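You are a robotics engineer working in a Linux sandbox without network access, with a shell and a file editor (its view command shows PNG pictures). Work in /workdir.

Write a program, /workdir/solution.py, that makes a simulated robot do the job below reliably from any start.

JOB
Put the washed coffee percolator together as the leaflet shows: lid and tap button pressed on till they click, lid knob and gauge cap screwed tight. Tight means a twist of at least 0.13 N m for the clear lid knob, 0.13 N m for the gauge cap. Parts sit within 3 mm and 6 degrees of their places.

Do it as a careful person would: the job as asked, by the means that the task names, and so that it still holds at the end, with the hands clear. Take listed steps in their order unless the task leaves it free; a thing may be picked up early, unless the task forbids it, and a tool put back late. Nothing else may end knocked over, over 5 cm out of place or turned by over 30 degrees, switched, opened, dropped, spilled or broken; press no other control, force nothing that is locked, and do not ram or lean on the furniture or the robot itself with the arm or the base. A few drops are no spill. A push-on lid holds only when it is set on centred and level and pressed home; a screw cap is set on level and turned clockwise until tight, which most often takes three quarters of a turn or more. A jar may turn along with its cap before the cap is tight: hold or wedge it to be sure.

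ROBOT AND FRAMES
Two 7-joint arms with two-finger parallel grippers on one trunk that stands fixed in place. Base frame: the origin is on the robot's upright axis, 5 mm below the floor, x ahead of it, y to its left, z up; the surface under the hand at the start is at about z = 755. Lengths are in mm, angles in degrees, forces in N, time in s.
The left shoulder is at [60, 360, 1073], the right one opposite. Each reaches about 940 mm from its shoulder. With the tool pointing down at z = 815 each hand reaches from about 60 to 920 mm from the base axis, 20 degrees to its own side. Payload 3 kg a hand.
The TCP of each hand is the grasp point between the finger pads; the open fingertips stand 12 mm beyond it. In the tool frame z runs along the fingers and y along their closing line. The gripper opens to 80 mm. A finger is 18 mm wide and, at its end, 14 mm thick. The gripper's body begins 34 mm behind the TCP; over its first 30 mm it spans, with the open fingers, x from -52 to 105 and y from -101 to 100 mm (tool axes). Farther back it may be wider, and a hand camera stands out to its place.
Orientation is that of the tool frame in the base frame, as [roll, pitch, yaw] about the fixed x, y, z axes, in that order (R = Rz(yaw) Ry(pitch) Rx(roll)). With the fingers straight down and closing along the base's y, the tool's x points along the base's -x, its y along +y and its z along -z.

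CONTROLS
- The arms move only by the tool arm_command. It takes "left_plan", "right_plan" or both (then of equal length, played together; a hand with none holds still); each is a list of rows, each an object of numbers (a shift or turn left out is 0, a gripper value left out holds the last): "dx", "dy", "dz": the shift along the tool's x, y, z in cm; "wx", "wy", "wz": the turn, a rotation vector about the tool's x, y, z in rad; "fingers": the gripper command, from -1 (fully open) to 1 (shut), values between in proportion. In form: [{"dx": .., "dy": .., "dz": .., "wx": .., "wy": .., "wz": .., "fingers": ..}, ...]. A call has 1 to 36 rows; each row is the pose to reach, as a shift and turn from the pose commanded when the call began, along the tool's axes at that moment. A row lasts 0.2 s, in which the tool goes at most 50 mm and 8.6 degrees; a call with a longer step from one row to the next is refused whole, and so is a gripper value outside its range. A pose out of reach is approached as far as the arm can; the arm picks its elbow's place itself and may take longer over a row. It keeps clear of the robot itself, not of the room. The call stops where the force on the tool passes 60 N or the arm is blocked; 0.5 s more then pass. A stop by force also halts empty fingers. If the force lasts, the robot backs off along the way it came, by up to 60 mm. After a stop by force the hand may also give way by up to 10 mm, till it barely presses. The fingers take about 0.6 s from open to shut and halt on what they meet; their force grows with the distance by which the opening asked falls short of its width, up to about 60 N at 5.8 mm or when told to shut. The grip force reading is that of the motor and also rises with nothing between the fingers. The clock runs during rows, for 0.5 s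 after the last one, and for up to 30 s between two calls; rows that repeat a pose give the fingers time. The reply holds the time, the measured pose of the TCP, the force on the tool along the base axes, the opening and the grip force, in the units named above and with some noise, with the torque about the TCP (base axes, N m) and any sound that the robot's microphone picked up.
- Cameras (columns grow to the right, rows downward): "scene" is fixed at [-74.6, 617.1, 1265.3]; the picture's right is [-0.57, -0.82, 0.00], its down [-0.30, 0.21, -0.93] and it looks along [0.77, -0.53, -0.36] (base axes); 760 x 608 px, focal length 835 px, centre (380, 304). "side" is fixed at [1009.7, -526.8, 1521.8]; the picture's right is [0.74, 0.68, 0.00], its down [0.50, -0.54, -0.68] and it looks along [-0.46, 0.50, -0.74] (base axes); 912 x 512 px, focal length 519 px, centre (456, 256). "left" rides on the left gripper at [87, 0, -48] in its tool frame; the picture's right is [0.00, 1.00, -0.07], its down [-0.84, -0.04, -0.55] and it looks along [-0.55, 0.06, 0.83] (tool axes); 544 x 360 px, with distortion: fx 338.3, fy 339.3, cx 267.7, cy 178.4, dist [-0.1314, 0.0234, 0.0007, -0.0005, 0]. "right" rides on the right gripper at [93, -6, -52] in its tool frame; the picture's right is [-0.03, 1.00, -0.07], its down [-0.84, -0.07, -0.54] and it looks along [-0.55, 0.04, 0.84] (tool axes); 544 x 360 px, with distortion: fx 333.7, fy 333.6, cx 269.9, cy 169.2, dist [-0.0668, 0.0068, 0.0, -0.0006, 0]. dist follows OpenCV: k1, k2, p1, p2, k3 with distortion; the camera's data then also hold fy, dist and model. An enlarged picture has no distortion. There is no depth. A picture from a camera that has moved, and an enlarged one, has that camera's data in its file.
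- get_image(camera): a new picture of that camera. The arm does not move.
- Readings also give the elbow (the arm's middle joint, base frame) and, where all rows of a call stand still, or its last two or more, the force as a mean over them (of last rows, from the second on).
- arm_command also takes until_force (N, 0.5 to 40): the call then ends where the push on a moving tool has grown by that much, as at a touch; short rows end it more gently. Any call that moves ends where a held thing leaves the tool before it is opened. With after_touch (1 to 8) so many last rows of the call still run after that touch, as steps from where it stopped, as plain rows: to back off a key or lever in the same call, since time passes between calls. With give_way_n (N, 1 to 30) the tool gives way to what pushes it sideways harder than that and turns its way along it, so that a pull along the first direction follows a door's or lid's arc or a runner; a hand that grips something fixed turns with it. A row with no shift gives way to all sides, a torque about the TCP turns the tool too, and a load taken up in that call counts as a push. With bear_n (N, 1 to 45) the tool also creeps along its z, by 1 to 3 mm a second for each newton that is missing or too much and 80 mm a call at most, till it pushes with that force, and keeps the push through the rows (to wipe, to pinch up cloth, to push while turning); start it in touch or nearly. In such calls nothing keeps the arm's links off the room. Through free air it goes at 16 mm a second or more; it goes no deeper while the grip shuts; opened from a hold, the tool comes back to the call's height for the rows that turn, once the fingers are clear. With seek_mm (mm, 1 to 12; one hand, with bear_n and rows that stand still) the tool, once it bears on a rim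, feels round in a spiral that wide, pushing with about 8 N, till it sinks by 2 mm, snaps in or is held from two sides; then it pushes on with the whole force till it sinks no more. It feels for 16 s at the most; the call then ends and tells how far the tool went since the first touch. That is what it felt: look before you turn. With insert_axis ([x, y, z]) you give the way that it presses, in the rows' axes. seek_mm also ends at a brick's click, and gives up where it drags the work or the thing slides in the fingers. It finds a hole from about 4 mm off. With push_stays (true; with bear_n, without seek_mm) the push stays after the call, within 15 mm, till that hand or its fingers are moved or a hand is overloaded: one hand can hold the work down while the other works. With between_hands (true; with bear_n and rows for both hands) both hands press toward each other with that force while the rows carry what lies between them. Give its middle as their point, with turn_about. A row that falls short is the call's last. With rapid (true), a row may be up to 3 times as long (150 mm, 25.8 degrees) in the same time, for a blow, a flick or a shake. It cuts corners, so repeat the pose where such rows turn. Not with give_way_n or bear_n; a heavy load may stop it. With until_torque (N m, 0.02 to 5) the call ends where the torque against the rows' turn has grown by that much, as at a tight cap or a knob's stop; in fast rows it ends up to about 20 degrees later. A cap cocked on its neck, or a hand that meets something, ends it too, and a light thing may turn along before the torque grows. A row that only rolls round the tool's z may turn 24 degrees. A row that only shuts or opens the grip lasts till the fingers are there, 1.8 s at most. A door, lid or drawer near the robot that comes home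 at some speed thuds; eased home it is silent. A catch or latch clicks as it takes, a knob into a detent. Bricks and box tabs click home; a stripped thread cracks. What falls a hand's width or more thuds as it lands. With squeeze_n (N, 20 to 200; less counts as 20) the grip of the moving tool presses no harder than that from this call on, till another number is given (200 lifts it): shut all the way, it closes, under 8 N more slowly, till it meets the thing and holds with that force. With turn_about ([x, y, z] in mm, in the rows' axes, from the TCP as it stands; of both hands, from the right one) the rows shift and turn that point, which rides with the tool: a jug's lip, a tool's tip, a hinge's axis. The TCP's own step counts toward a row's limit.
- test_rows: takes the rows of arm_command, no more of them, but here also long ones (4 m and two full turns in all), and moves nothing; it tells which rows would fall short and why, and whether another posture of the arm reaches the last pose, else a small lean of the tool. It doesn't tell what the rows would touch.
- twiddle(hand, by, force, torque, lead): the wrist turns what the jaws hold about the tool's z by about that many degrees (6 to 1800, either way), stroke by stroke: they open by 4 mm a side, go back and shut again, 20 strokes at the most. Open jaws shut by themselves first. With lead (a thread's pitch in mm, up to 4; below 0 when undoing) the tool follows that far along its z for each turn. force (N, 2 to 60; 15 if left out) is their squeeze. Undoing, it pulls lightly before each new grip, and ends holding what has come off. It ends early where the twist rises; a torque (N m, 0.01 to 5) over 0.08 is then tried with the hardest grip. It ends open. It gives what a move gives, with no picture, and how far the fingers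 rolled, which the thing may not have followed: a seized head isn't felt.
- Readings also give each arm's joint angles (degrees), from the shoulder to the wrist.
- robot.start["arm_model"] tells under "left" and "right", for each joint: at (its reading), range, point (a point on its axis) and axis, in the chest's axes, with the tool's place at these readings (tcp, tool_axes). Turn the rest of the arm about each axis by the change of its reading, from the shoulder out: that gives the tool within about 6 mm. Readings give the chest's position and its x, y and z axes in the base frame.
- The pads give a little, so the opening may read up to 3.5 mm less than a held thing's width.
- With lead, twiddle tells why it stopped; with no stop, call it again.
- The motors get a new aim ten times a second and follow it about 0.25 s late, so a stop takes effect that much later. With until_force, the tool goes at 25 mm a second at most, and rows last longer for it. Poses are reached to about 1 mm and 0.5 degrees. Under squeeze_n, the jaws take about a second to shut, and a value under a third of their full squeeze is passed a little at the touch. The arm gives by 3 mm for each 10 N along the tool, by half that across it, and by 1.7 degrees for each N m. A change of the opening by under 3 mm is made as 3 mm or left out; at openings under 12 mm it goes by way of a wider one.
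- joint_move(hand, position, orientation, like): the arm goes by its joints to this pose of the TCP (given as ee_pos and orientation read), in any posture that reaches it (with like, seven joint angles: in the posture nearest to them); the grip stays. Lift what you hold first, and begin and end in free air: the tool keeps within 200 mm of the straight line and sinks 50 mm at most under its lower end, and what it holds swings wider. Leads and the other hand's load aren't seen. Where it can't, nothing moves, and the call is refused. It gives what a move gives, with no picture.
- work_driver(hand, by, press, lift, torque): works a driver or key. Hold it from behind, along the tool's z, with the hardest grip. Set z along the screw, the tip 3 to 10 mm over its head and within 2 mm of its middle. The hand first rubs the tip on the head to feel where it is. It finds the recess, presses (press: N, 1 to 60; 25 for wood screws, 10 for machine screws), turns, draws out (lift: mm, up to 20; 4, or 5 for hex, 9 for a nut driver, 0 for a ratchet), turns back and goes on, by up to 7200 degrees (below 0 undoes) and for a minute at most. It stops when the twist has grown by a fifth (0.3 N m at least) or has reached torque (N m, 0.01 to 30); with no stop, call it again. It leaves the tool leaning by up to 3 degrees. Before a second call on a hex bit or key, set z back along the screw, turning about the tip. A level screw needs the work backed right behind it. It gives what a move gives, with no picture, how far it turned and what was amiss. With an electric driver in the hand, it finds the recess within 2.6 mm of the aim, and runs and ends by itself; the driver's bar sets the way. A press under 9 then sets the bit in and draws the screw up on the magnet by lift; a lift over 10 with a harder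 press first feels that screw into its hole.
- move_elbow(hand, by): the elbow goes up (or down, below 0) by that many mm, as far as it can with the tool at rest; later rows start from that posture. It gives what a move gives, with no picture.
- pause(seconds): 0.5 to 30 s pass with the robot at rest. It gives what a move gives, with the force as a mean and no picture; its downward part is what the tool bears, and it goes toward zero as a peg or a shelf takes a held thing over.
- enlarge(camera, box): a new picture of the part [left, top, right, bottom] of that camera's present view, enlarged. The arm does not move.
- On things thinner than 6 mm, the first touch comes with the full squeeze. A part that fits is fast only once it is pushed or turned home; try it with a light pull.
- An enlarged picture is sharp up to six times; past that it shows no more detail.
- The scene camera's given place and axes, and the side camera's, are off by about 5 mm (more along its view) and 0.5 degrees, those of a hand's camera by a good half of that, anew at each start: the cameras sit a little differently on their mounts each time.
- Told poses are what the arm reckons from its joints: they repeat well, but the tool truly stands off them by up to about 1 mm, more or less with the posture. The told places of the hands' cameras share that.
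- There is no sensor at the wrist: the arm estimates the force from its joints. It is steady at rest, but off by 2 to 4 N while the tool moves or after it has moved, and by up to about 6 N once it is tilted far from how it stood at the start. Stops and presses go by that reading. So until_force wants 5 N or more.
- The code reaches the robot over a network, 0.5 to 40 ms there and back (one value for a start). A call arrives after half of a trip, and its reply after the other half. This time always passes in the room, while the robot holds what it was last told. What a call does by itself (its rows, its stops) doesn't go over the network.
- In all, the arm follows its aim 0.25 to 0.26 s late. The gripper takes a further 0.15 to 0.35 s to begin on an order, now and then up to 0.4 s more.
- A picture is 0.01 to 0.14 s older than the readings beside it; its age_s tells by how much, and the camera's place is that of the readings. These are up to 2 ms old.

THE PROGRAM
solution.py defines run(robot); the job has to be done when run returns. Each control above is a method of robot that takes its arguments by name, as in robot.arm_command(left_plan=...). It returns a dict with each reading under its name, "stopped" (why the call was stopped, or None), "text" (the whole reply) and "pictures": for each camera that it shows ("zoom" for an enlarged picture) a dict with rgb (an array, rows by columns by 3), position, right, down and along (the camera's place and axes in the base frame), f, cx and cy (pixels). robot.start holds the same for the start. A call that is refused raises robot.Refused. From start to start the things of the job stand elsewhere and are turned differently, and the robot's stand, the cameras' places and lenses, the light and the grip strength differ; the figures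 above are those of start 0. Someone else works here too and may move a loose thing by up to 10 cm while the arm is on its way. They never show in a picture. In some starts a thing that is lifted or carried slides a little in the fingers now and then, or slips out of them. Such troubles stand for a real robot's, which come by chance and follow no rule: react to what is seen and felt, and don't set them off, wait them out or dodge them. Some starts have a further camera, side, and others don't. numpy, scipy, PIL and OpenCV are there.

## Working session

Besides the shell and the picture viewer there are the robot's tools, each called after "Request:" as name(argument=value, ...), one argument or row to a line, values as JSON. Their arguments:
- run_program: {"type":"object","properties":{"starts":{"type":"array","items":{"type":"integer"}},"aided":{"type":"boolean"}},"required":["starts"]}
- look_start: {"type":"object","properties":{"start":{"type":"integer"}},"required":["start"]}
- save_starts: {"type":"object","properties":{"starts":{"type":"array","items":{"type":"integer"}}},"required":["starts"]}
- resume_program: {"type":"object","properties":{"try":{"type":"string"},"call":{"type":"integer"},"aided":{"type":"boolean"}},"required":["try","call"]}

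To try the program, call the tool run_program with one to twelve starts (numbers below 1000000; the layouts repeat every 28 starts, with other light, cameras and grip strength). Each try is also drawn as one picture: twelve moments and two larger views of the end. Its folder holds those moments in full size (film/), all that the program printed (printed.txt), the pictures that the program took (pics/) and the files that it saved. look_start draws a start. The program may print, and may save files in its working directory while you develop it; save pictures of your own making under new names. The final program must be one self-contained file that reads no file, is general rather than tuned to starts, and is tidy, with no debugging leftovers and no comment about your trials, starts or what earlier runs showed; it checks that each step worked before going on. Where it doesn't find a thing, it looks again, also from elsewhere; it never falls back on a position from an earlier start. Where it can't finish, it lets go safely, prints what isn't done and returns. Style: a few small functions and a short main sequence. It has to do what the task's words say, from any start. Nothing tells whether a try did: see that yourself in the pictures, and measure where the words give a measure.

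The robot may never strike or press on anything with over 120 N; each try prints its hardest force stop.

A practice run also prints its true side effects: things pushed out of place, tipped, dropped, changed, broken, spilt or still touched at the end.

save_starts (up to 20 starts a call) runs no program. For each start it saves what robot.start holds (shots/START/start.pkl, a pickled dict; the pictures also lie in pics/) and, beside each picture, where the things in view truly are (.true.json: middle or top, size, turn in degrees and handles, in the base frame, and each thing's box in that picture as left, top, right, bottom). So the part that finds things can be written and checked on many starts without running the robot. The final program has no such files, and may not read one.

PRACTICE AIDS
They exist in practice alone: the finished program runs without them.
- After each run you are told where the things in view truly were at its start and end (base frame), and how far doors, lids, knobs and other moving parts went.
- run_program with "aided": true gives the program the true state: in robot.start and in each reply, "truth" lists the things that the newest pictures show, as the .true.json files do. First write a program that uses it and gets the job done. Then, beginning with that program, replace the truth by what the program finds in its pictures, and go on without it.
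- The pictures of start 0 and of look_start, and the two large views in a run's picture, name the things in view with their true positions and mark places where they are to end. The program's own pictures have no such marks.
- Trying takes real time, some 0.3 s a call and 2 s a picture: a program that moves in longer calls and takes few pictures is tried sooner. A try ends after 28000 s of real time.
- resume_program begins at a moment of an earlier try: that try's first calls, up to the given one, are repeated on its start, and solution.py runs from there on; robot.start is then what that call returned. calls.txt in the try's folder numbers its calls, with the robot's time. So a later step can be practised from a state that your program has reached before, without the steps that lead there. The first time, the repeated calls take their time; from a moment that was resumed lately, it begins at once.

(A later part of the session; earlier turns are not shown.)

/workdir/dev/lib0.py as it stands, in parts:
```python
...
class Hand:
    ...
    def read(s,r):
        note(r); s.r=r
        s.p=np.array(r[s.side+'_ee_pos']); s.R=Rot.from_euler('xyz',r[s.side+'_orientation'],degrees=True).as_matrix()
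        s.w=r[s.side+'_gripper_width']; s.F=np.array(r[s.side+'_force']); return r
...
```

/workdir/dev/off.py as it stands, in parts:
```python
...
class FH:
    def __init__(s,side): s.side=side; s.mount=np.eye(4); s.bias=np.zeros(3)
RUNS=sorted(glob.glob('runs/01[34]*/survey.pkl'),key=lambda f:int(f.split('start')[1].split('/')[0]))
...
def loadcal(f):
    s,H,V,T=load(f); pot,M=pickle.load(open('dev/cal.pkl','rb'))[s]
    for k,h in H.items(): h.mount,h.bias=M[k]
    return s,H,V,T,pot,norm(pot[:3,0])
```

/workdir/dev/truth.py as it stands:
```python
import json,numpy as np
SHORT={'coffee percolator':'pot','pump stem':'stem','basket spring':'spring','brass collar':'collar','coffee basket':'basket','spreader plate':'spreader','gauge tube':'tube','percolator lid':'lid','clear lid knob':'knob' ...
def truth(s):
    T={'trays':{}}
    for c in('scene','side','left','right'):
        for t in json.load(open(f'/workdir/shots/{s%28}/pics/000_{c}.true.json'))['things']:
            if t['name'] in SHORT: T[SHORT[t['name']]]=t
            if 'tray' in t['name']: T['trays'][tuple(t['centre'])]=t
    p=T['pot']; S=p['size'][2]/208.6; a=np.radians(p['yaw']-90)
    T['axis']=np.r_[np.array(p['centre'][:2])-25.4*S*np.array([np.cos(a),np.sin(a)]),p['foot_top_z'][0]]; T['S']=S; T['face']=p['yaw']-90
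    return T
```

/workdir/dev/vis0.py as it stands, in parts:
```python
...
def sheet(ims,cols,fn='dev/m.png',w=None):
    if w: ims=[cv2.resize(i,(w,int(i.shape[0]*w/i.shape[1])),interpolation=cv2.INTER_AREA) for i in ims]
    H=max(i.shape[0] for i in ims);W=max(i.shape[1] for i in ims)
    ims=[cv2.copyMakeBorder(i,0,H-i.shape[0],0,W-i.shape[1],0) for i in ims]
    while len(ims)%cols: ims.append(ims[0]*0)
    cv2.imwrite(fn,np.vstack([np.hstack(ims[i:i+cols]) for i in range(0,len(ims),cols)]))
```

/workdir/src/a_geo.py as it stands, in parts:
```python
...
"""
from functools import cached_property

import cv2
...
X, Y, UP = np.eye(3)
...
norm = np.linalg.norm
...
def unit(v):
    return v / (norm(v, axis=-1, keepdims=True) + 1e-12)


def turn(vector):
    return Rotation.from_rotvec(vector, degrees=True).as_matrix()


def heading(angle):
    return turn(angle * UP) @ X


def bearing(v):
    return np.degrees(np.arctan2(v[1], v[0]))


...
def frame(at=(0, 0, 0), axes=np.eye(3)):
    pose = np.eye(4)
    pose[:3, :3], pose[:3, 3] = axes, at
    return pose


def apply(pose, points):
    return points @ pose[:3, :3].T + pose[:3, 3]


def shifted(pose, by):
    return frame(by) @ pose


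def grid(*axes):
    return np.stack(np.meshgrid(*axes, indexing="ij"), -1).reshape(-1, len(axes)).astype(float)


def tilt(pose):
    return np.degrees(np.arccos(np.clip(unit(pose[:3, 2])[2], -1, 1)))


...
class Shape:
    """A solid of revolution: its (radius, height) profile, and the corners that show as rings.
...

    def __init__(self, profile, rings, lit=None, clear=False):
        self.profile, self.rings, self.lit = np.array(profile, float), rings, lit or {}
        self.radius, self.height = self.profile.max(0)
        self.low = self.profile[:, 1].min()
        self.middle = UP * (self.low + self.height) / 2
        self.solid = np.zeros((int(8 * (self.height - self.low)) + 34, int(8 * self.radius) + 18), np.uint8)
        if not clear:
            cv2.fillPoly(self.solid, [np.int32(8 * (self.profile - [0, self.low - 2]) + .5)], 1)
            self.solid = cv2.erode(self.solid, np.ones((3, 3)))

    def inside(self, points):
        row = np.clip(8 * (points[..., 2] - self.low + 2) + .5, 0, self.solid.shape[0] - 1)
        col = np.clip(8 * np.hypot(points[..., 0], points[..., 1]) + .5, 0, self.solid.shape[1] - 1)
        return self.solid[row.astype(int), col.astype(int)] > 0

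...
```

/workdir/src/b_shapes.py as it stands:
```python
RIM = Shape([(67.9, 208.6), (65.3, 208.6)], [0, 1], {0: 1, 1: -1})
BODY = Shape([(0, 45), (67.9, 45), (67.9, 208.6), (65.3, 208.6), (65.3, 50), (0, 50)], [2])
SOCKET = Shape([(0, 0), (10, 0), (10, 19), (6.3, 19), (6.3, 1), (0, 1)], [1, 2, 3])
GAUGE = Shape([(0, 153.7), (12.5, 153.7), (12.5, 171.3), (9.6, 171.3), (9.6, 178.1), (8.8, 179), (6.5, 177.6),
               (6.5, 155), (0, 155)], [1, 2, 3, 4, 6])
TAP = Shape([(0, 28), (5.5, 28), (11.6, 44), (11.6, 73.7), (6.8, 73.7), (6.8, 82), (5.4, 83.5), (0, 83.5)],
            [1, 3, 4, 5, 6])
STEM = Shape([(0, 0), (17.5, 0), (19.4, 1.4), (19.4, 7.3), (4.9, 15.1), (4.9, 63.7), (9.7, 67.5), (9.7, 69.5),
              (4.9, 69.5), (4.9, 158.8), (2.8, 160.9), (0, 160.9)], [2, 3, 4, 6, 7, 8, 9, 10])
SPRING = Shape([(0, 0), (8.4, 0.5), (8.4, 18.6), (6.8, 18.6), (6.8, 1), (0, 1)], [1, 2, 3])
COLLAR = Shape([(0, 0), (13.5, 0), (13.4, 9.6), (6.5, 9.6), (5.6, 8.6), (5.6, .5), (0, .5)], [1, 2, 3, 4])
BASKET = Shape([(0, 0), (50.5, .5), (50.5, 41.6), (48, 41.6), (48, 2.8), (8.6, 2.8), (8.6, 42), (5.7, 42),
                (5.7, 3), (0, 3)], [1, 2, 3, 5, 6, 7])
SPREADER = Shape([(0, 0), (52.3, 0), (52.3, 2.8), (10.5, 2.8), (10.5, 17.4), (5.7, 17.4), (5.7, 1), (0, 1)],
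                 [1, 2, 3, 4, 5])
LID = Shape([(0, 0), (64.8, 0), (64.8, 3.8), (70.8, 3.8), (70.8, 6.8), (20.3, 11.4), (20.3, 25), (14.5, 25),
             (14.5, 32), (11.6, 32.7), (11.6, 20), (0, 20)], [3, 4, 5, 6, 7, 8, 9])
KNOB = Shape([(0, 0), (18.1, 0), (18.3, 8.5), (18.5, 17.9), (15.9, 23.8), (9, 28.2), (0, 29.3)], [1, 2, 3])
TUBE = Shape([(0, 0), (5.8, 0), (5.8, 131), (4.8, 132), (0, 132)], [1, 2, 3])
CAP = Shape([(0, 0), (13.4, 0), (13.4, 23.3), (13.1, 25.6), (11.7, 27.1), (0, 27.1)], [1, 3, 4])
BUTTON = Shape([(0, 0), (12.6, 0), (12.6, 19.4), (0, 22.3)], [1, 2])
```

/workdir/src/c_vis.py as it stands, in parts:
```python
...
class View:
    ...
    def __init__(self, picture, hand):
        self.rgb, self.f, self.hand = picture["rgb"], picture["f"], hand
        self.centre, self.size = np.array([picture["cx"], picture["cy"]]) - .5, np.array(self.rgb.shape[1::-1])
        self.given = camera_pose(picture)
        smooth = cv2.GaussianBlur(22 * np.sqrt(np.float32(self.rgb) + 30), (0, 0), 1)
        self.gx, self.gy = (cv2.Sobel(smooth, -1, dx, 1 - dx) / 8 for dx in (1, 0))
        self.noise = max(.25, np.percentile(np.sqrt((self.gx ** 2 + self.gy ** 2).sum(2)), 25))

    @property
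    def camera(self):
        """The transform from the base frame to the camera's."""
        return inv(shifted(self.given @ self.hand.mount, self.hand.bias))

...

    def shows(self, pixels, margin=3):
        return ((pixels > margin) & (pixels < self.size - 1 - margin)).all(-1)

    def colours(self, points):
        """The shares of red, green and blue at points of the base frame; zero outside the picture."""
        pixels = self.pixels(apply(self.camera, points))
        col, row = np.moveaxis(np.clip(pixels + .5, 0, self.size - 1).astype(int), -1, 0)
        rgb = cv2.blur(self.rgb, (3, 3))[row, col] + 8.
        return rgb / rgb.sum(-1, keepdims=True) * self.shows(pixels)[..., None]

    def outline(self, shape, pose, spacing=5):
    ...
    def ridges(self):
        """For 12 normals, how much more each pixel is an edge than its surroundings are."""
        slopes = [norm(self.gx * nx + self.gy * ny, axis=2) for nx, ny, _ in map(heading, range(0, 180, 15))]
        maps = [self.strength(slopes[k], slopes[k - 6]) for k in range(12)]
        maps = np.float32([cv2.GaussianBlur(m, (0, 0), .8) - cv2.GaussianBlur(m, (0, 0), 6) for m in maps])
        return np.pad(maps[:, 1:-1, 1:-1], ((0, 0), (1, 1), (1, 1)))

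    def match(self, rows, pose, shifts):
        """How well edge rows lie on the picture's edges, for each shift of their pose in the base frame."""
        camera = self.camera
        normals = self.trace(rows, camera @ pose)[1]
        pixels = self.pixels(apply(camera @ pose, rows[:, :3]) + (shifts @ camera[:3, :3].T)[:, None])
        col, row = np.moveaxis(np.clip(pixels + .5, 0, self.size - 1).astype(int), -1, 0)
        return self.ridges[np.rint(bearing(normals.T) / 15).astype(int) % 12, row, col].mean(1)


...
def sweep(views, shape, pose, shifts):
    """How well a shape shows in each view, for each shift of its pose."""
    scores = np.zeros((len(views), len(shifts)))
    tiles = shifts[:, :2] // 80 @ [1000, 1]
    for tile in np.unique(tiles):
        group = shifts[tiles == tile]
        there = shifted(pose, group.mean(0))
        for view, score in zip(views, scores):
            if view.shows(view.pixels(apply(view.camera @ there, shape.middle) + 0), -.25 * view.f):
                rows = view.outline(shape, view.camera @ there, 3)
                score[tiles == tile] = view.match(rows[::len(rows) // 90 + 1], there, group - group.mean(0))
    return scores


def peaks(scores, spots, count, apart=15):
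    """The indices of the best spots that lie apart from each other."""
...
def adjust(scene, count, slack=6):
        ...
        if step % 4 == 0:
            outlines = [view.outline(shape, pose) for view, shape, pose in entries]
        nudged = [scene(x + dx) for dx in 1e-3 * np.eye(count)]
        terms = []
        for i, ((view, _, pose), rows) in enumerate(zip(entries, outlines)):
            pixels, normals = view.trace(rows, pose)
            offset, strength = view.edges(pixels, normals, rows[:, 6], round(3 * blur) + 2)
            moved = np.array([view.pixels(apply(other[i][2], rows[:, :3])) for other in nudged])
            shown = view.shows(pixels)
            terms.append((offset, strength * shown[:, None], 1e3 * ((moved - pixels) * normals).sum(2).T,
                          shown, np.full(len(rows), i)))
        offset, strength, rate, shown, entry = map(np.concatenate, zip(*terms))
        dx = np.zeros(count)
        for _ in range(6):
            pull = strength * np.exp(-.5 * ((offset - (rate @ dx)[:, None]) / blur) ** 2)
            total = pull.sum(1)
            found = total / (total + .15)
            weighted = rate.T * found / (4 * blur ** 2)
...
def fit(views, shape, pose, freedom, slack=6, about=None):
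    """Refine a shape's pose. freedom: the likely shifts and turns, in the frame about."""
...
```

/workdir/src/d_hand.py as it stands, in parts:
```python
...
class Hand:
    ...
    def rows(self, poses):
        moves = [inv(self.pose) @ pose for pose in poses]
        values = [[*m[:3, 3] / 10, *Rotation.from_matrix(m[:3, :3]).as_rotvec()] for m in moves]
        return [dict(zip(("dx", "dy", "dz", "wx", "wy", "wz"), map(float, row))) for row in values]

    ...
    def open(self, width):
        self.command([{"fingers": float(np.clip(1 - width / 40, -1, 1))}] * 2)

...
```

```bash
cd /workdir && cp -r src dev/src_v0 && python3 - <<'E'
import re
p='src/a_geo.py'; s=open(p).read()
s=s.replace('''from functools import cached_property
''','''from collections import namedtuple
from functools import cached_property
from itertools import product
''')
s=s.replace('''def tilt(pose):''','''def block(*spans):
    """Points that fill a box."""
    return grid(*[np.linspace(low, high, int(high - low) // 6 + 2) for low, high in spans])


def between(a, b):
    """The least turn that brings direction a to direction b."""
    return turn(unit(np.cross(a, b)) * np.degrees(np.arccos(np.clip(unit(a) @ unit(b), -1, 1))))


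def tilt(pose):''')
s=s.replace('''    def __init__(self, profile, rings, lit=None, clear=False):''','''    def __init__(self, profile, rings, lit=None):''')
s=s.replace('''        if not clear:
            cv2.fillPoly(self.solid, [np.int32(8 * (self.profile - [0, self.low - 2]) + .5)], 1)
            self.solid = cv2.erode(self.solid, np.ones((3, 3)))
''','''        cv2.fillPoly(self.solid, [np.int32(8 * (self.profile - [0, self.low - 2]) + .5)], 1)
        self.solid = cv2.erode(self.solid, np.ones((3, 3)))
        skin = np.vstack([np.linspace(a, b, int(norm(b - a) / 8) + 1, endpoint=False)
                          for a, b in zip(self.profile, self.profile[1:])])
        self.cloud = np.array([(r * np.cos(a), r * np.sin(a), z) for r, z in skin
                               for a in np.linspace(0, 2 * np.pi, int(r) + 8)])
''')
open(p,'w').write(s)

p='src/c_vis.py'; s=open(p).read()
s=s.replace('''        self.noise = max(.25, np.percentile(np.sqrt((self.gx ** 2 + self.gy ** 2).sum(2)), 25))
''','''        self.noise = max(.25, np.percentile(np.sqrt((self.gx ** 2 + self.gy ** 2).sum(2)), 25))
        self.open = np.pad(np.ones(self.size[::-1] - 6, np.uint8), 3)
''')
s=s.replace('''    def shows(self, pixels, margin=3):
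        return ((pixels > margin) & (pixels < self.size - 1 - margin)).all(-1)
''','''    def index(self, pixels):
        return tuple(np.clip(pixels[..., k] + .5, 0, self.size[k] - 1).astype(int) for k in (1, 0))

    def shown(self, points):
        """The share of these points of the base frame that can be seen."""
        return self.open[self.index(self.pixels(apply(self.camera, points)))].mean()

    def cover(self, points):
        """Leave out the part of the picture that a known thing fills."""
        hull = cv2.convexHull(np.int32(self.pixels(apply(self.camera, points)).clip(-9999, 9999)))
        cv2.polylines(cv2.fillConvexPoly(self.open, hull, 0), [hull], True, 0, 7)
''')
s=s.replace('''        """The shares of red, green and blue at points of the base frame; zero outside the picture."""
        pixels = self.pixels(apply(self.camera, points))
        col, row = np.moveaxis(np.clip(pixels + .5, 0, self.size - 1).astype(int), -1, 0)
        rgb = cv2.blur(self.rgb, (3, 3))[row, col] + 8.
        return rgb / rgb.sum(-1, keepdims=True) * self.shows(pixels)[..., None]
''','''        """The shares of red, green and blue at points of the base frame; zero where they do not show."""
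        index = self.index(self.pixels(apply(self.camera, points)))
        rgb = cv2.blur(self.rgb, (3, 3))[index] + 8.
        return rgb / rgb.sum(-1, keepdims=True) * self.open[index][..., None]
''')
s=s.replace('''        maps = np.float32([cv2.GaussianBlur(m, (0, 0), .8) - cv2.GaussianBlur(m, (0, 0), 6) for m in maps])
        return np.pad(maps[:, 1:-1, 1:-1], ((0, 0), (1, 1), (1, 1)))
''','''        return np.float32([cv2.GaussianBlur(m, (0, 0), .8) - cv2.GaussianBlur(m, (0, 0), 12) for m in maps])
''')
s=s.replace('''        pixels = self.pixels(apply(camera @ pose, rows[:, :3]) + (shifts @ camera[:3, :3].T)[:, None])
        col, row = np.moveaxis(np.clip(pixels + .5, 0, self.size - 1).astype(int), -1, 0)
        return self.ridges[np.rint(bearing(normals.T) / 15).astype(int) % 12, row, col].mean(1)
''','''        row, col = self.index(self.pixels(apply(camera @ pose, rows[:, :3]) + (shifts @ camera[:3, :3].T)[:, None]))
        return (self.ridges[np.rint(bearing(normals.T) / 15).astype(int) % 12, row, col] * self.open[row, col]).mean(1)
''')
s=s.replace('''            if view.shows(view.pixels(apply(view.camera @ there, shape.middle) + 0), -.25 * view.f):
''','''            if view.shown(group + apply(pose, shape.middle)) or view.shown(apply(there, shape.cloud[::9])):
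''')
s=s.replace('''            shown = view.shows(pixels)
''','''            shown = view.open[view.index(pixels)]
''')
open(p,'w').write(s)

p='src/b_shapes.py'; s=open(p).read()
s=s.replace('''SPRING = Shape([(0, 0), (8.4, 0.5), (8.4, 18.6), (6.8, 18.6), (6.8, 1), (0, 1)], [1, 2, 3])''','''SPRING = Shape([(0, 0), (8.5, 0), (8.5, 18.6), (0, 18.6)], [1, 2])''')
s=s.replace('''RIM = Shape(''','''# ------------------------------------------------------------------ the percolator

RIM = Shape(''')
s+='''
# The pot's frame has its origin on the table and its x axis toward the tap.
CENTRE, AT_GAUGE, AT_TAP = np.zeros(3), 97.4 * heading(42.8), 113 * X
HANDLE = block((68, 101), (-28, 28), (168, 183))
POT = [BODY.cloud, Shape([(76, 0), (76, 50), (68, 50)], []).cloud,
       HANDLE @ turn(90 * UP), HANDLE @ turn(-90 * UP),
       np.vstack([TAP.cloud + AT_TAP, block((76, 105), (-10, 10), (45, 65))]),
       np.vstack([GAUGE.cloud + AT_GAUGE, COLLAR.cloud + .8 * AT_GAUGE + 156 * UP]),
       np.vstack([BUTTON.cloud + share * AT_GAUGE + 51 * UP for share in (.8, 1)])]

# grip: height of the grasp point over the part's base; width: the part's width there; mouth: the height
# at which its base meets the pot; seat: that of its base when home; tilts: how it may lie when not upright.
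Part = namedtuple("Part", "name shape grip width site mouth seat tilts")
PARTS = [Part("pump stem", STEM, 151, 10, CENTRE, 52, 45, (96, 90, 82, 73)),
         Part("basket spring", SPRING, 16, 17, CENTRE, 206, 114.5, (90,)),
         Part("brass collar", COLLAR, 13.5, 27, CENTRE, 206, 134, (90,)),
         Part("coffee basket", BASKET, 42, 17, CENTRE, 206, 144, (90,)),
         Part("spreader plate", SPREADER, 17, 21, CENTRE, 206, 186, ()),
         Part("lid", LID, 25, 41, CENTRE, 208.6, 201, ()),
         Part("lid knob", KNOB, 15, 37, CENTRE, 233.6, 226.7, (90, 180)),
         Part("gauge tube", TUBE, 126, 12, AT_GAUGE, 179, 60.5, (90, 85)),
         Part("gauge cap", CAP, 23, 27, AT_GAUGE, 192.5, 171.3, (90, 180)),
         Part("tap button", BUTTON, 18, 25, AT_TAP, 83.5, 73.7, (90, 180))]
'''
open(p,'w').write(s)
E
cat > dev/t7.py <<'E'
exec(open('dev/off.py').read())
SH=dict(lid=LID,basket=BASKET,spreader=SPREADER,stem=STEM,tube=TUBE,socket=SOCKET,button=BUTTON,knob=KNOB,cap=CAP,collar=COLLAR,spring=SPRING)
def rating(stations,shape,pose,spots):
    sc=np.sort([sweep(v,shape,pose,spots).max(0) for v in stations],0)[-2:].mean(0)
    if shape is BUTTON:
        sc=sc*np.max([v.colours(spots+apply(pose,shape.middle))@[8,-8,0] for W in stations for v in W],0).clip(0,1)
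    return sc
print('   ',*['%-13s'%n for n in SH])
for f in RUNS[int(sys.argv[1])::2]:
    s,H,V,T,pot,S=loadcal(f); t0=time.time(); W=[v for v in V if v.tag=='quad']; ST=[W[i:i+4] for i in range(0,16,4)]
    for v in W:
        for c in POT: v.cover(apply(pot,c))
    spots=pot[:3,3]+grid(np.arange(-260,300,2),np.arange(-480,481,2),[4]); o=[]
    spots=spots[norm((spots-pot[:3,3])[:,:2],axis=1)>80]
    for n,sh in SH.items():
        sp=spots if n!='socket' else spots[norm(spots-last[:3,3],axis=1)<6]
        P=frame(axes=S*np.eye(3)); sc=rating(ST,sh,P,sp); C=[]
        for i in peaks(sc,sp,5):
            p=shifted(P,sp[i]); vs=[v for v in W if v.shown(apply(p,sh.cloud))>.3]
            if not vs: continue
            p,fo=fit(vs,sh,p,[2,2,3,3,3,0],2.5); C.append((rating(ST,sh,p,np.zeros((1,3)))[0],p))
        C.sort(key=lambda c:-c[0])
        if n=='socket': T[n]=dict(centre=last[:3,3]+UP*9.5,tilt=0)
        d=[norm((apply(p,sh.middle)-T[n]['centre'])) for _,p in C]
        o.append('%.2f/%.2f %s'%(max([0]+[c[0] for c,e in zip(C,d) if e<8]),max([0]+[c[0] for c,e in zip(C,d) if e>=8]),'%2.0f'%min(d[0],99))+('L' if T[n]['tilt']>20 else ' '))
        last=C[0][1]
        if T[n]['tilt']<20:
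            for v in W: v.cover(apply(last,sh.cloud))
    print('%3d'%s,*o,'%.0fs'%(time.time()-t0),flush=True)
    if s==1: sheet([(v.rgb*(.5+.5*v.open[...,None]))[::-1,::-1,::-1].astype(np.uint8) for v in W],4,w=420); print(v.rgb.shape)
E
(python3 dev/t7.py 0 > /tmp/a0 2>&1 & python3 dev/t7.py 1 > /tmp/a1 2>&1; wait); cat /tmp/a0 /tmp/a1
```

```text
    lid           basket        spreader      stem          tube          socket        button        knob          cap           collar        spring       
  6 0.49/0.15  1  0.42/0.24  3  0.52/0.18  3  0.00/0.19 99L 0.39/0.18  1  0.00/0.00  6  0.68/0.19  2  0.49/0.23  2  0.61/0.44  2  0.69/0.21  3  0.40/0.30  2  26s
Traceback (most recent call last):
  File "/workdir/dev/t7.py", line 25, in <module>
    o.append('%.2f/%.2f %s'%(max([0]+[c[0] for c,e in zip(C,d) if e<8]),max([0]+[c[0] for c,e in zip(C,d) if e>=8]),'%2.0f'%min(d[0],99))+('L' if T[n]['tilt']>20 else ' '))
                                                                                                                                ~^^^
IndexError: list index out of range
    lid           basket        spreader      stem          tube          socket        button        knob          cap           collar        spring       
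Traceback (most recent call last):
  File "/workdir/dev/t7.py", line 25, in <module>
    o.append('%.2f/%.2f %s'%(max([0]+[c[0] for c,e in zip(C,d) if e<8]),max([0]+[c[0] for c,e in zip(C,d) if e>=8]),'%2.0f'%min(d[0],99))+('L' if T[n]['tilt']>20 else ' '))
                                                                                                                                ~^^^
IndexError: list index out of range
```

View /workdir/dev/m.png

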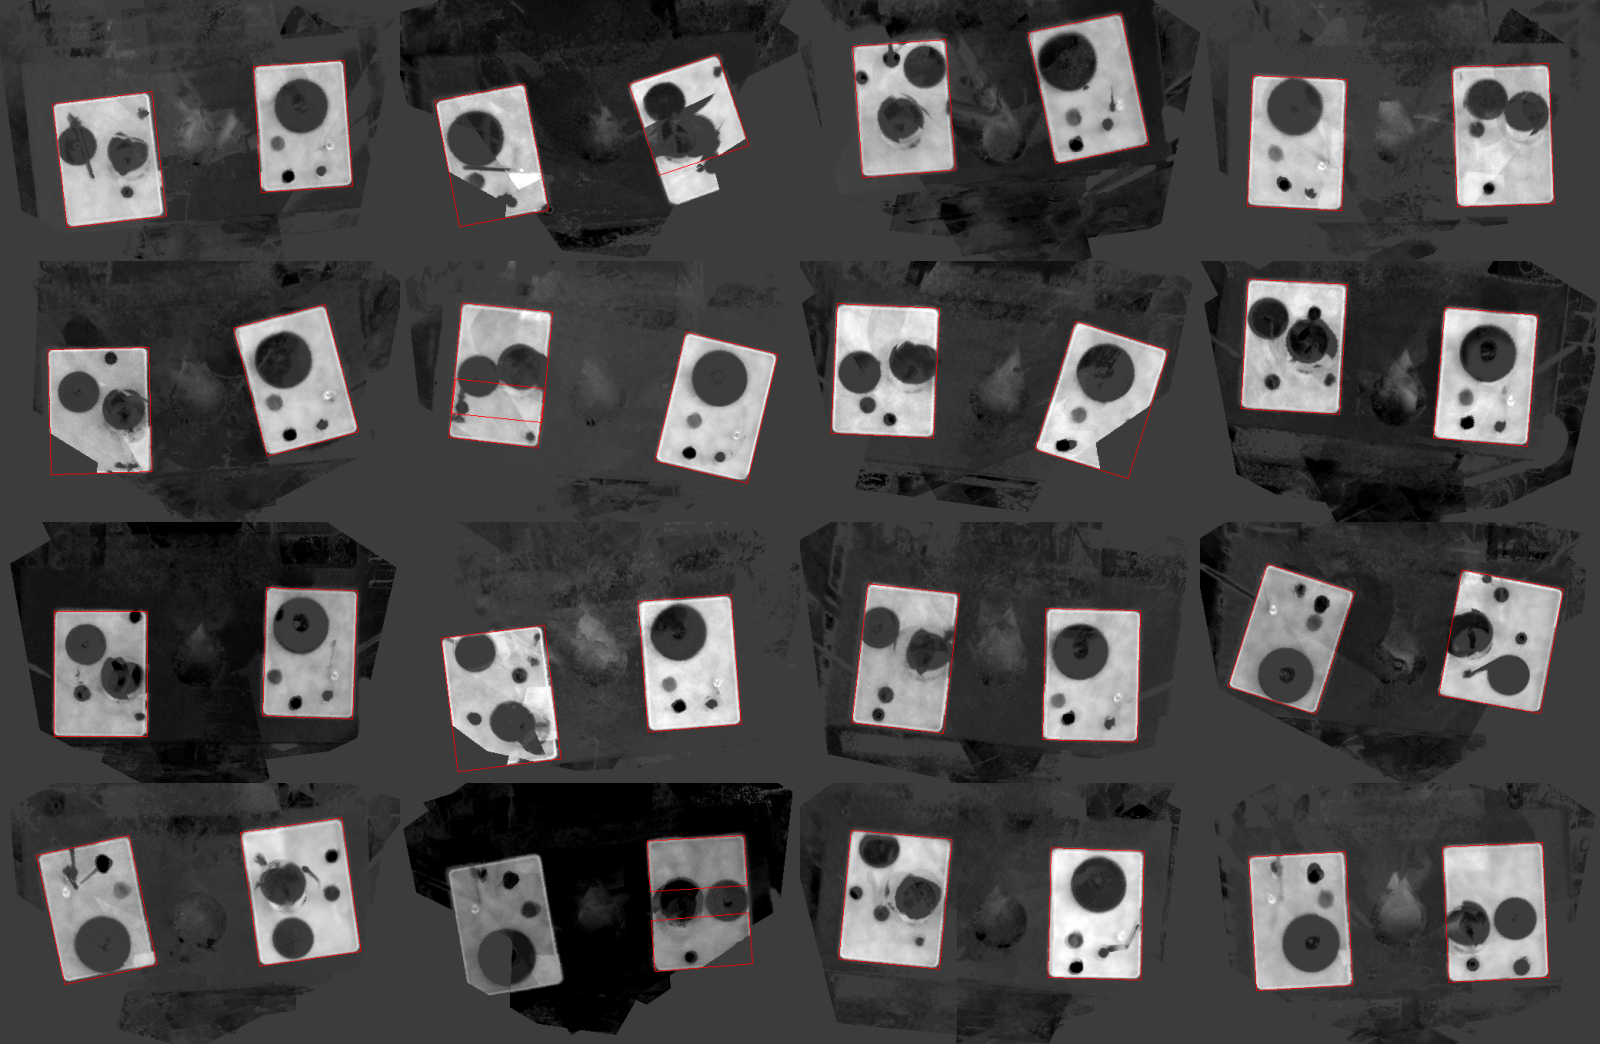

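```bash
cd /workdir && cat > dev/t7.py <<'E'
exec(open('dev/off.py').read())
SH=dict(lid=LID,basket=BASKET,spreader=SPREADER,stem=STEM,tube=TUBE,button=BUTTON,knob=KNOB,cap=CAP,collar=COLLAR,socket=SOCKET,spring=SPRING)
def rating(stations,shape,pose,spots):
    sc=np.sort([sweep(v,shape,pose,spots).max(0) for v in stations],0)[-2:].mean(0)
    if shape is BUTTON:
        sc=sc*np.max([v.colours(spots+apply(pose,shape.middle))@[8,-8,0] for W in stations for v in W],0).clip(0,1)
    return sc
print('   ',*['%-13s'%n for n in SH])
for f in RUNS[int(sys.argv[1])::2]:
    s,H,V,T,pot,S=loadcal(f); t0=time.time(); W=[v for v in V if v.tag=='quad']; ST=[W[i:i+4] for i in range(0,16,4)]
    for v in W:
        for c in POT: v.cover(apply(pot,c))
    spots=pot[:3,3]+grid(np.arange(-260,300,2),np.arange(-480,481,2),[4]); o=[]
    sp=spots[norm((spots-pot[:3,3])[:,:2],axis=1)>80]
    for n,sh in SH.items():
        P=frame(axes=S*np.eye(3)); sc=rating(ST,sh,P,sp); C=[]
        for i in peaks(sc,sp,5):
            p=shifted(P,sp[i]); vs=[v for v in W if v.shown(apply(p,sh.cloud))>.3]
            if not vs: continue
            p,fo=fit(vs,sh,p,[2,2,3,3,3,0],2.5); C.append((rating(ST,sh,p,np.zeros((1,3)))[0],p))
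        C.sort(key=lambda c:-c[0])
        if n=='socket': T[n]=dict(centre=np.r_[T['tube']['centre'][:2],pot[2,3]+14],tilt=0)
        d=[norm((apply(p,sh.middle)-T[n]['centre'])) for _,p in C]; lim=35 if n=='socket' else 8
        o.append('%.2f/%.2f %s'%(max([0]+[c[0] for c,e in zip(C,d) if e<lim]),max([0]+[c[0] for c,e in zip(C,d) if e>=lim]),'%2.0f'%min(d[0],99))+('L' if T[n]['tilt']>20 else ' '))
        last=C[0][1]
        if T[n]['tilt']<20:
            for v in W: v.cover(apply(last,sh.cloud))
    print('%3d'%s,*o,'%.0fs'%(time.time()-t0),flush=True)
    if s==8: sheet([(v.rgb*(.5+.5*v.open[...,None]))[::-1,::-1,::-1].astype(np.uint8) for v in W],4,w=420); print(v.rgb.shape)
E
(python3 dev/t7.py 0 > /tmp/a0 2>&1 & python3 dev/t7.py 1 > /tmp/a1 2>&1; wait); cat /tmp/a0 /tmp/a1
```

```text
    lid           basket        spreader      stem          tube          button        knob          cap           collar        socket        spring       
  6 0.49/0.15  1  0.42/0.24  3  0.52/0.18  3  0.00/0.19 99L 0.39/0.18  1  0.68/0.19  2  0.49/0.23  2  0.61/0.44  2  0.69/0.25  3  0.42/0.30 17  0.40/0.22  2  27s
 12 0.45/0.15  1  0.39/0.16  1  0.51/0.15  1  0.38/0.15  1  0.39/0.16  1  0.63/0.17  1  0.39/0.24  1  0.53/0.30  2  0.58/0.18  2  0.44/0.20 23  0.26/0.16  1  26s
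 15 0.44/0.13  2  0.32/0.15  1  0.56/0.12  1  0.00/0.14 99L 0.47/0.21  2  0.63/0.19  2  0.47/0.25  1  0.58/0.26  3  0.56/0.17  0  0.39/0.28 18  0.52/0.20  2  27s
 20 0.53/0.14  2  0.49/0.16  2  0.52/0.18  2  0.42/0.20  2  0.45/0.23  2  0.67/0.19  2  0.47/0.23  1  0.46/0.35  3  0.68/0.22  1  0.41/0.13 24  0.00/0.21  9  27s
 25 0.49/0.14  3  0.43/0.16  1  0.61/0.17  1  0.56/0.20  1  0.48/0.19  2  0.66/0.19  3  0.46/0.23  2  0.59/0.21  3  0.43/0.25  1  0.52/0.32 27  0.47/0.20  2  26s
 31 0.41/0.17  2  0.43/0.14  2  0.49/0.18  2  0.50/0.18  2  0.45/0.21  1  0.69/0.16  2  0.40/0.20  1  0.56/0.42  2  0.66/0.31  2  0.55/0.23 28  0.34/0.22  2  25s
 37 0.50/0.12  1  0.44/0.18  1  0.50/0.17  1  0.45/0.09  1  0.39/0.17  1  0.48/0.36  1  0.28/0.19  7  0.44/0.25  0  0.47/0.19  1  0.55/0.18 30  0.25/0.16  1  28s
 46 0.45/0.13  0  0.45/0.12  1  0.48/0.17  1  0.46/0.22  0  0.46/0.17  1  0.60/0.20  2  0.55/0.22  1  0.51/0.33  1  0.62/0.25  1  0.55/0.40 29  0.45/0.16  1  27s
    lid           basket        spreader      stem          tube          button        knob          cap           collar        socket        spring       
  8 0.46/0.16  4  0.39/0.16  2  0.46/0.13  1  0.41/0.15  2  0.36/0.19  2  0.63/0.48  3  0.40/0.26  3  0.55/0.48  5  0.54/0.23  3  0.38/0.19 22  0.30/0.20  0  27s
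(358, 544, 3)
 13 0.48/0.15  3  0.45/0.13  2  0.41/0.17  2  0.32/0.17  2  0.44/0.19  2  0.62/0.24  3  0.37/0.31  5  0.60/0.38  3  0.64/0.22  2  0.46/0.32 20  0.52/0.17  3  27s
 16 0.52/0.15  2  0.49/0.16  2  0.55/0.17  3  0.00/0.18 99L 0.54/0.19  2  0.66/0.15  2  0.53/0.21  1  0.56/0.26  3  0.30/0.25  2  0.54/0.29 19  0.53/0.18  2  25s
 24 0.54/0.15  1  0.50/0.14  1  0.51/0.17  1  0.44/0.20  1  0.38/0.20  1  0.70/0.38  1  0.50/0.27  1  0.56/0.23  2  0.53/0.20  1  0.53/0.25 28  0.44/0.15  2  26s
 29 0.45/0.16  3  0.48/0.12  1  0.48/0.14  1  0.38/0.16  1  0.47/0.22  1  0.65/0.43  3  0.47/0.24  1  0.54/0.38  4  0.69/0.19  1  0.42/0.22 27  0.30/0.19  1  26s
 32 0.55/0.15  1  0.49/0.15  2  0.56/0.14  1  0.43/0.13  3  0.38/0.19  1  0.63/0.38  1  0.42/0.27  1  0.55/0.26  2  0.64/0.16  1  0.37/0.26 16  0.39/0.18  1  27s
 45 0.48/0.12  1  0.43/0.20  3  0.52/0.16  2  0.51/0.12  3  0.39/0.19  1  0.53/0.16  1  0.30/0.23  0  0.48/0.51 99  0.00/0.20 99  0.00/0.26 99  0.00/0.20 99  27s
 54 0.50/0.13  2  0.38/0.12  2  0.49/0.17  2  0.50/0.12  2  0.40/0.19  2  0.57/0.29  2  0.33/0.20  2  0.42/0.33  2  0.63/0.18  2  0.53/0.29 25  0.30/0.19  1  28s
```

View /workdir/dev/m.png

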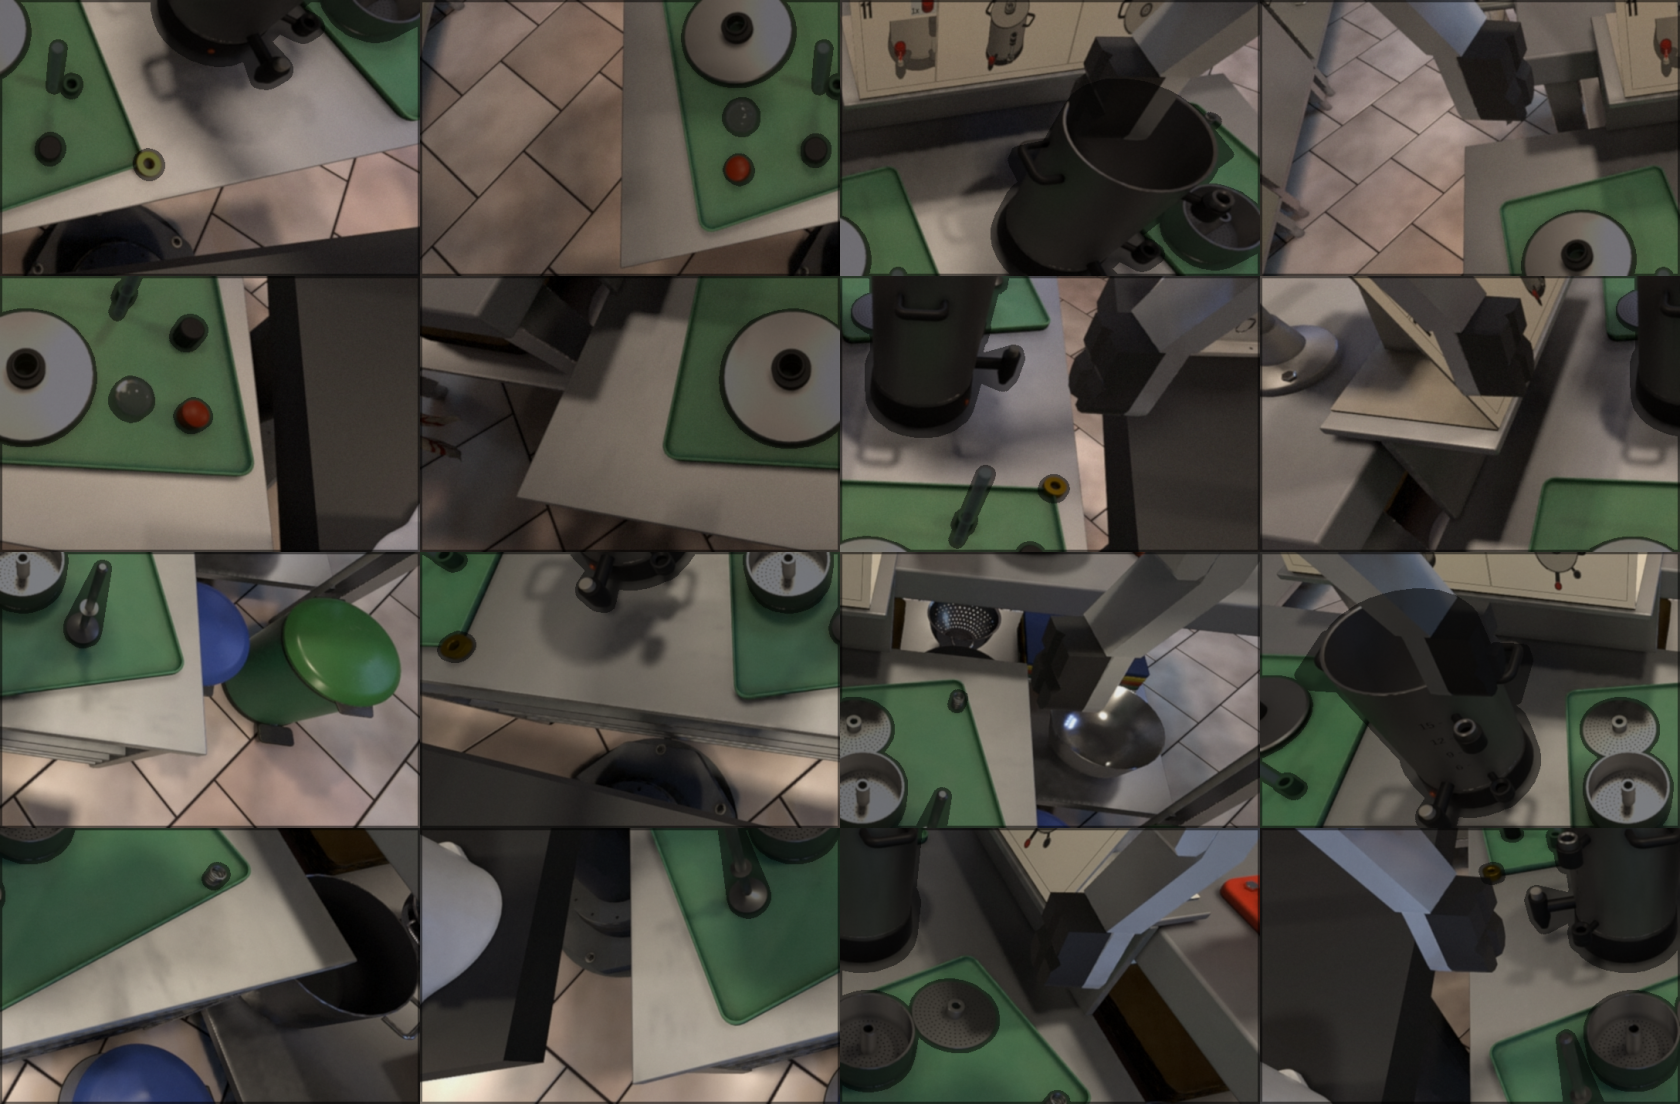

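```bash
cd /workdir && cat > /tmp/c.py <<'E'
exec(open('dev/off.py').read())
for f in RUNS[::2]+RUNS[13:14]:
    s,H,V,T,pot,S=loadcal(f); W=[v for v in V if v.tag=='wide']; o=[]
    for n in('button','collar','cap','knob','spring','lid'):
        c=np.array(T[n]['centre'])+(30*X if n=='lid' else 0); P=c+np.array([7*heading(a) for a in range(0,360,90)])
        C=np.array([v.colours(P).mean(0) for v in W if v.shown(P)==1]); o.append(np.median(C,0))
    print(s,*o)
E
python3 /tmp/c.py
cat > dev/t8.py <<'E'
exec(open('dev/off.py').read())
def rating(stations,shape,pose,spots):
    return np.sort([sweep(v,shape,pose,spots).max(0) for v in stations],0)[-2:].mean(0)
for f in RUNS:
    if int(f.split('start')[1].split('/')[0]) not in map(int,sys.argv[1:]): continue
    s,H,V,T,pot,S=loadcal(f); t0=time.time(); W=[v for v in V if v.tag=='quad']; ST=[W[i:i+4] for i in range(0,16,4)]; WI=[[v] for v in V if v.tag=='wide']
    for v in V:
        for c in POT: v.cover(apply(pot,c))
    sp=pot[:3,3]+grid(np.arange(-260,300,4),np.arange(-480,481,4),[5]); C=[]; sh=STEM
    for t,a in product((96,90,82,73),range(0,360,6)):
        A=S*turn(a*UP)@turn(t*Y); P=frame(-A@sh.middle*[1,1,0]-UP*(sh.cloud@A[2]).min(),A)
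        sc=rating(WI,sh,P,sp); C+=[(sc[i],shifted(P,sp[i])) for i in peaks(sc,sp,1)]
    C.sort(key=lambda c:-c[0]); print(s,T['stem'],time.time()-t0)
    for sc,p in C[:12]:
        vs=[v for v in W if v.shown(apply(p,sh.cloud))>.1]
        q,fo=fit(vs,sh,p,[3,3,5,6,6,6],5); print('  %.2f %.2f'%(sc,rating(ST,sh,q,np.zeros((1,3)))[0]),apply(q,sh.middle),'%.0f %.1f %.1f'%(tilt(p),tilt(q),bearing(q[:3,2])))
E
(python3 dev/t8.py 6 16 > /tmp/a0 2>&1 & python3 dev/t8.py 15 > /tmp/a1 2>&1; wait); cat /tmp/a0 /tmp/a1
```

```text
6 [0.63 0.22 0.15] [0.44 0.39 0.15] [0.37 0.34 0.29] [0.33 0.35 0.32] [0.33 0.34 0.33] [0.34 0.34 0.32]
12 [0.63 0.18 0.19] [0.41 0.37 0.23] [0.36 0.33 0.31] [0.33 0.34 0.33] [0.34 0.34 0.33] [0.36 0.33 0.31]
15 [0.59 0.23 0.18] [0.39 0.36 0.25] [0.36 0.33 0.31] [0.34 0.35 0.32] [0.35 0.33 0.32] [0.37 0.34 0.29]
20 [0.66 0.18 0.15] [0.42 0.4  0.18] [0.35 0.34 0.31] [0.34 0.35 0.31] [0.35 0.34 0.31] [0.35 0.34 0.31]
25 [0.62 0.23 0.15] [0.49 0.35 0.15] [0.37 0.33 0.3 ] [0.34 0.34 0.32] [0.35 0.34 0.31] [0.36 0.33 0.31]
31 [0.61 0.24 0.15] [0.45 0.37 0.19] [0.36 0.34 0.3 ] [0.33 0.35 0.31] [0.36 0.35 0.29] [0.36 0.34 0.3 ]
37 [0.46 0.26 0.28] [0.44 0.35 0.22] [0.34 0.34 0.32] [0.33 0.35 0.32] [0.32 0.34 0.33] [0.34 0.33 0.33]
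46 [0.58 0.22 0.2 ] [0.5  0.36 0.15] [0.34 0.33 0.33] [0.31 0.35 0.34] [0.34 0.34 0.31] [0.35 0.34 0.32]
45 [0.5  0.24 0.26] [0.46 0.35 0.18] [0.37 0.33 0.29] [0.36 0.33 0.31] [0.36 0.32 0.32] [0.35 0.32 0.33]
6 {'name': 'pump stem', 'centre': [712.0, 403.0, 776.0], 'size': [37.0, 37.0, 155.0], 'yaw': 108.0, 'tilt': 92, 'foot_top_z': [748.0, 803.0]} 172.32066082954407
  0.25 0.19 [ 935.11 -199.1   768.98] 96 97.5 90.3
  0.24 0.20 [636.75 212.23 762.47] 96 96.1 -170.0
  0.23 0.12 [ 931.08 -196.84  776.45] 90 90.2 94.1
  0.23 0.19 [640.18 214.48 765.85] 90 97.4 -169.5
  0.23 0.20 [610.58 208.56 761.13] 96 94.3 4.4
  0.23 0.14 [836.33 412.87 773.34] 96 91.4 -82.6
  0.22 0.17 [ 934.67 -188.4   768.31] 96 97.3 -82.1
  0.22 0.18 [710.4  403.86 773.74] 96 90.2 -162.6
  0.21 0.10 [762.2  -55.62 767.03] 96 96.8 179.5
  0.21 0.13 [742.41 228.51 768.01] 90 95.0 4.5
  0.21 0.17 [587.59 207.31 763.79] 96 95.0 4.0
  0.21 0.14 [645.65 210.89 761.84] 96 92.3 -169.3
16 {'name': 'pump stem', 'centre': [648.0, 455.0, 763.0], 'size': [39.0, 39.0, 162.0], 'yaw': 63.0, 'tilt': 94, 'foot_top_z': [734.0, 792.0]} 166.19878435134888
  0.23 0.16 [ 765.5  -287.97  756.86] 96 95.6 72.1
  0.22 0.15 [ 774.76 -245.9   760.52] 96 95.5 -101.5
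  0.21 0.09 [871.12 389.47 763.94] 96 97.6 -90.8
  0.20 0.14 [648.78 455.7  766.91] 96 93.0 -6.0
  0.19 0.10 [869.63 389.96 765.8 ] 90 96.1 -92.1
  0.19 0.15 [864.97 342.53 759.27] 96 93.4 80.6
  0.18 0.16 [ 773.36 -250.46  758.47] 96 93.3 -101.2
  0.18 0.18 [581.86 258.07 755.25] 96 95.0 -9.9
  0.17 0.13 [641.38 252.16 759.44] 96 95.0 177.0
  0.17 0.11 [909.23 -93.35 769.55] 90 92.3 89.6
  0.17 0.09 [522.71 342.85 755.5 ] 96 99.3 84.9
  0.17 0.11 [856.82 346.98 770.37] 90 87.9 85.1
15 {'name': 'pump stem', 'centre': [468.0, 312.0, 800.0], 'size': [39.0, 39.0, 162.0], 'yaw': -91.0, 'tilt': 72, 'foot_top_z': [756.0, 844.0]} 177.35868453979492
  0.23 0.19 [698.72 460.34 762.01] 96 100.5 -83.1
  0.22 0.14 [693.95 454.64 773.66] 90 89.5 -89.0
  0.22 0.14 [697.17 423.69 763.66] 96 90.5 89.9
  0.21 0.15 [756.23 -81.51 771.42] 96 93.9 0.3
  0.21 0.16 [749.89 -71.29 764.92] 96 97.7 7.8
  0.20 0.16 [ 706.3  -209.16  764.55] 96 91.8 11.6
  0.19 0.13 [694.17 480.64 771.33] 90 83.3 93.4
  0.19 0.19 [698.78 460.3  761.45] 96 100.1 -83.0
  0.18 0.16 [628.51 278.02 765.01] 96 94.3 -176.4
  0.18 0.19 [695.91 457.96 767.47] 90 96.8 -86.5
  0.18 0.16 [478.55 272.22 759.22] 96 90.2 -178.6
  0.18 0.14 [ 739.16 -199.07  767.53] 96 96.4 -158.5
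```

```bash
cd /workdir && cat > /tmp/c.py <<'E'
exec(open('dev/off.py').read())
ims=[]
for f in RUNS:
    if int(f.split('start')[1].split('/')[0]) not in (6,15,16): continue
    s,H,V,T,pot,S=loadcal(f); c=np.array(T['stem']['centre'])
    for v in [v for v in V if v.tag in('wide','first') and v.hand.side=='left']:
        p=apply(v.camera,c); r=int(v.f*130/p[2])
        ims.append(cv2.resize(cv2.getRectSubPix(v.rgb,(2*r,2*r),tuple(map(float,v.pixels(p)))),(400,400),interpolation=cv2.INTER_CUBIC)[::-1,::-1,::-1].copy())
sheet(ims,3)
E
python3 /tmp/c.py
```

```text
(no output)
```

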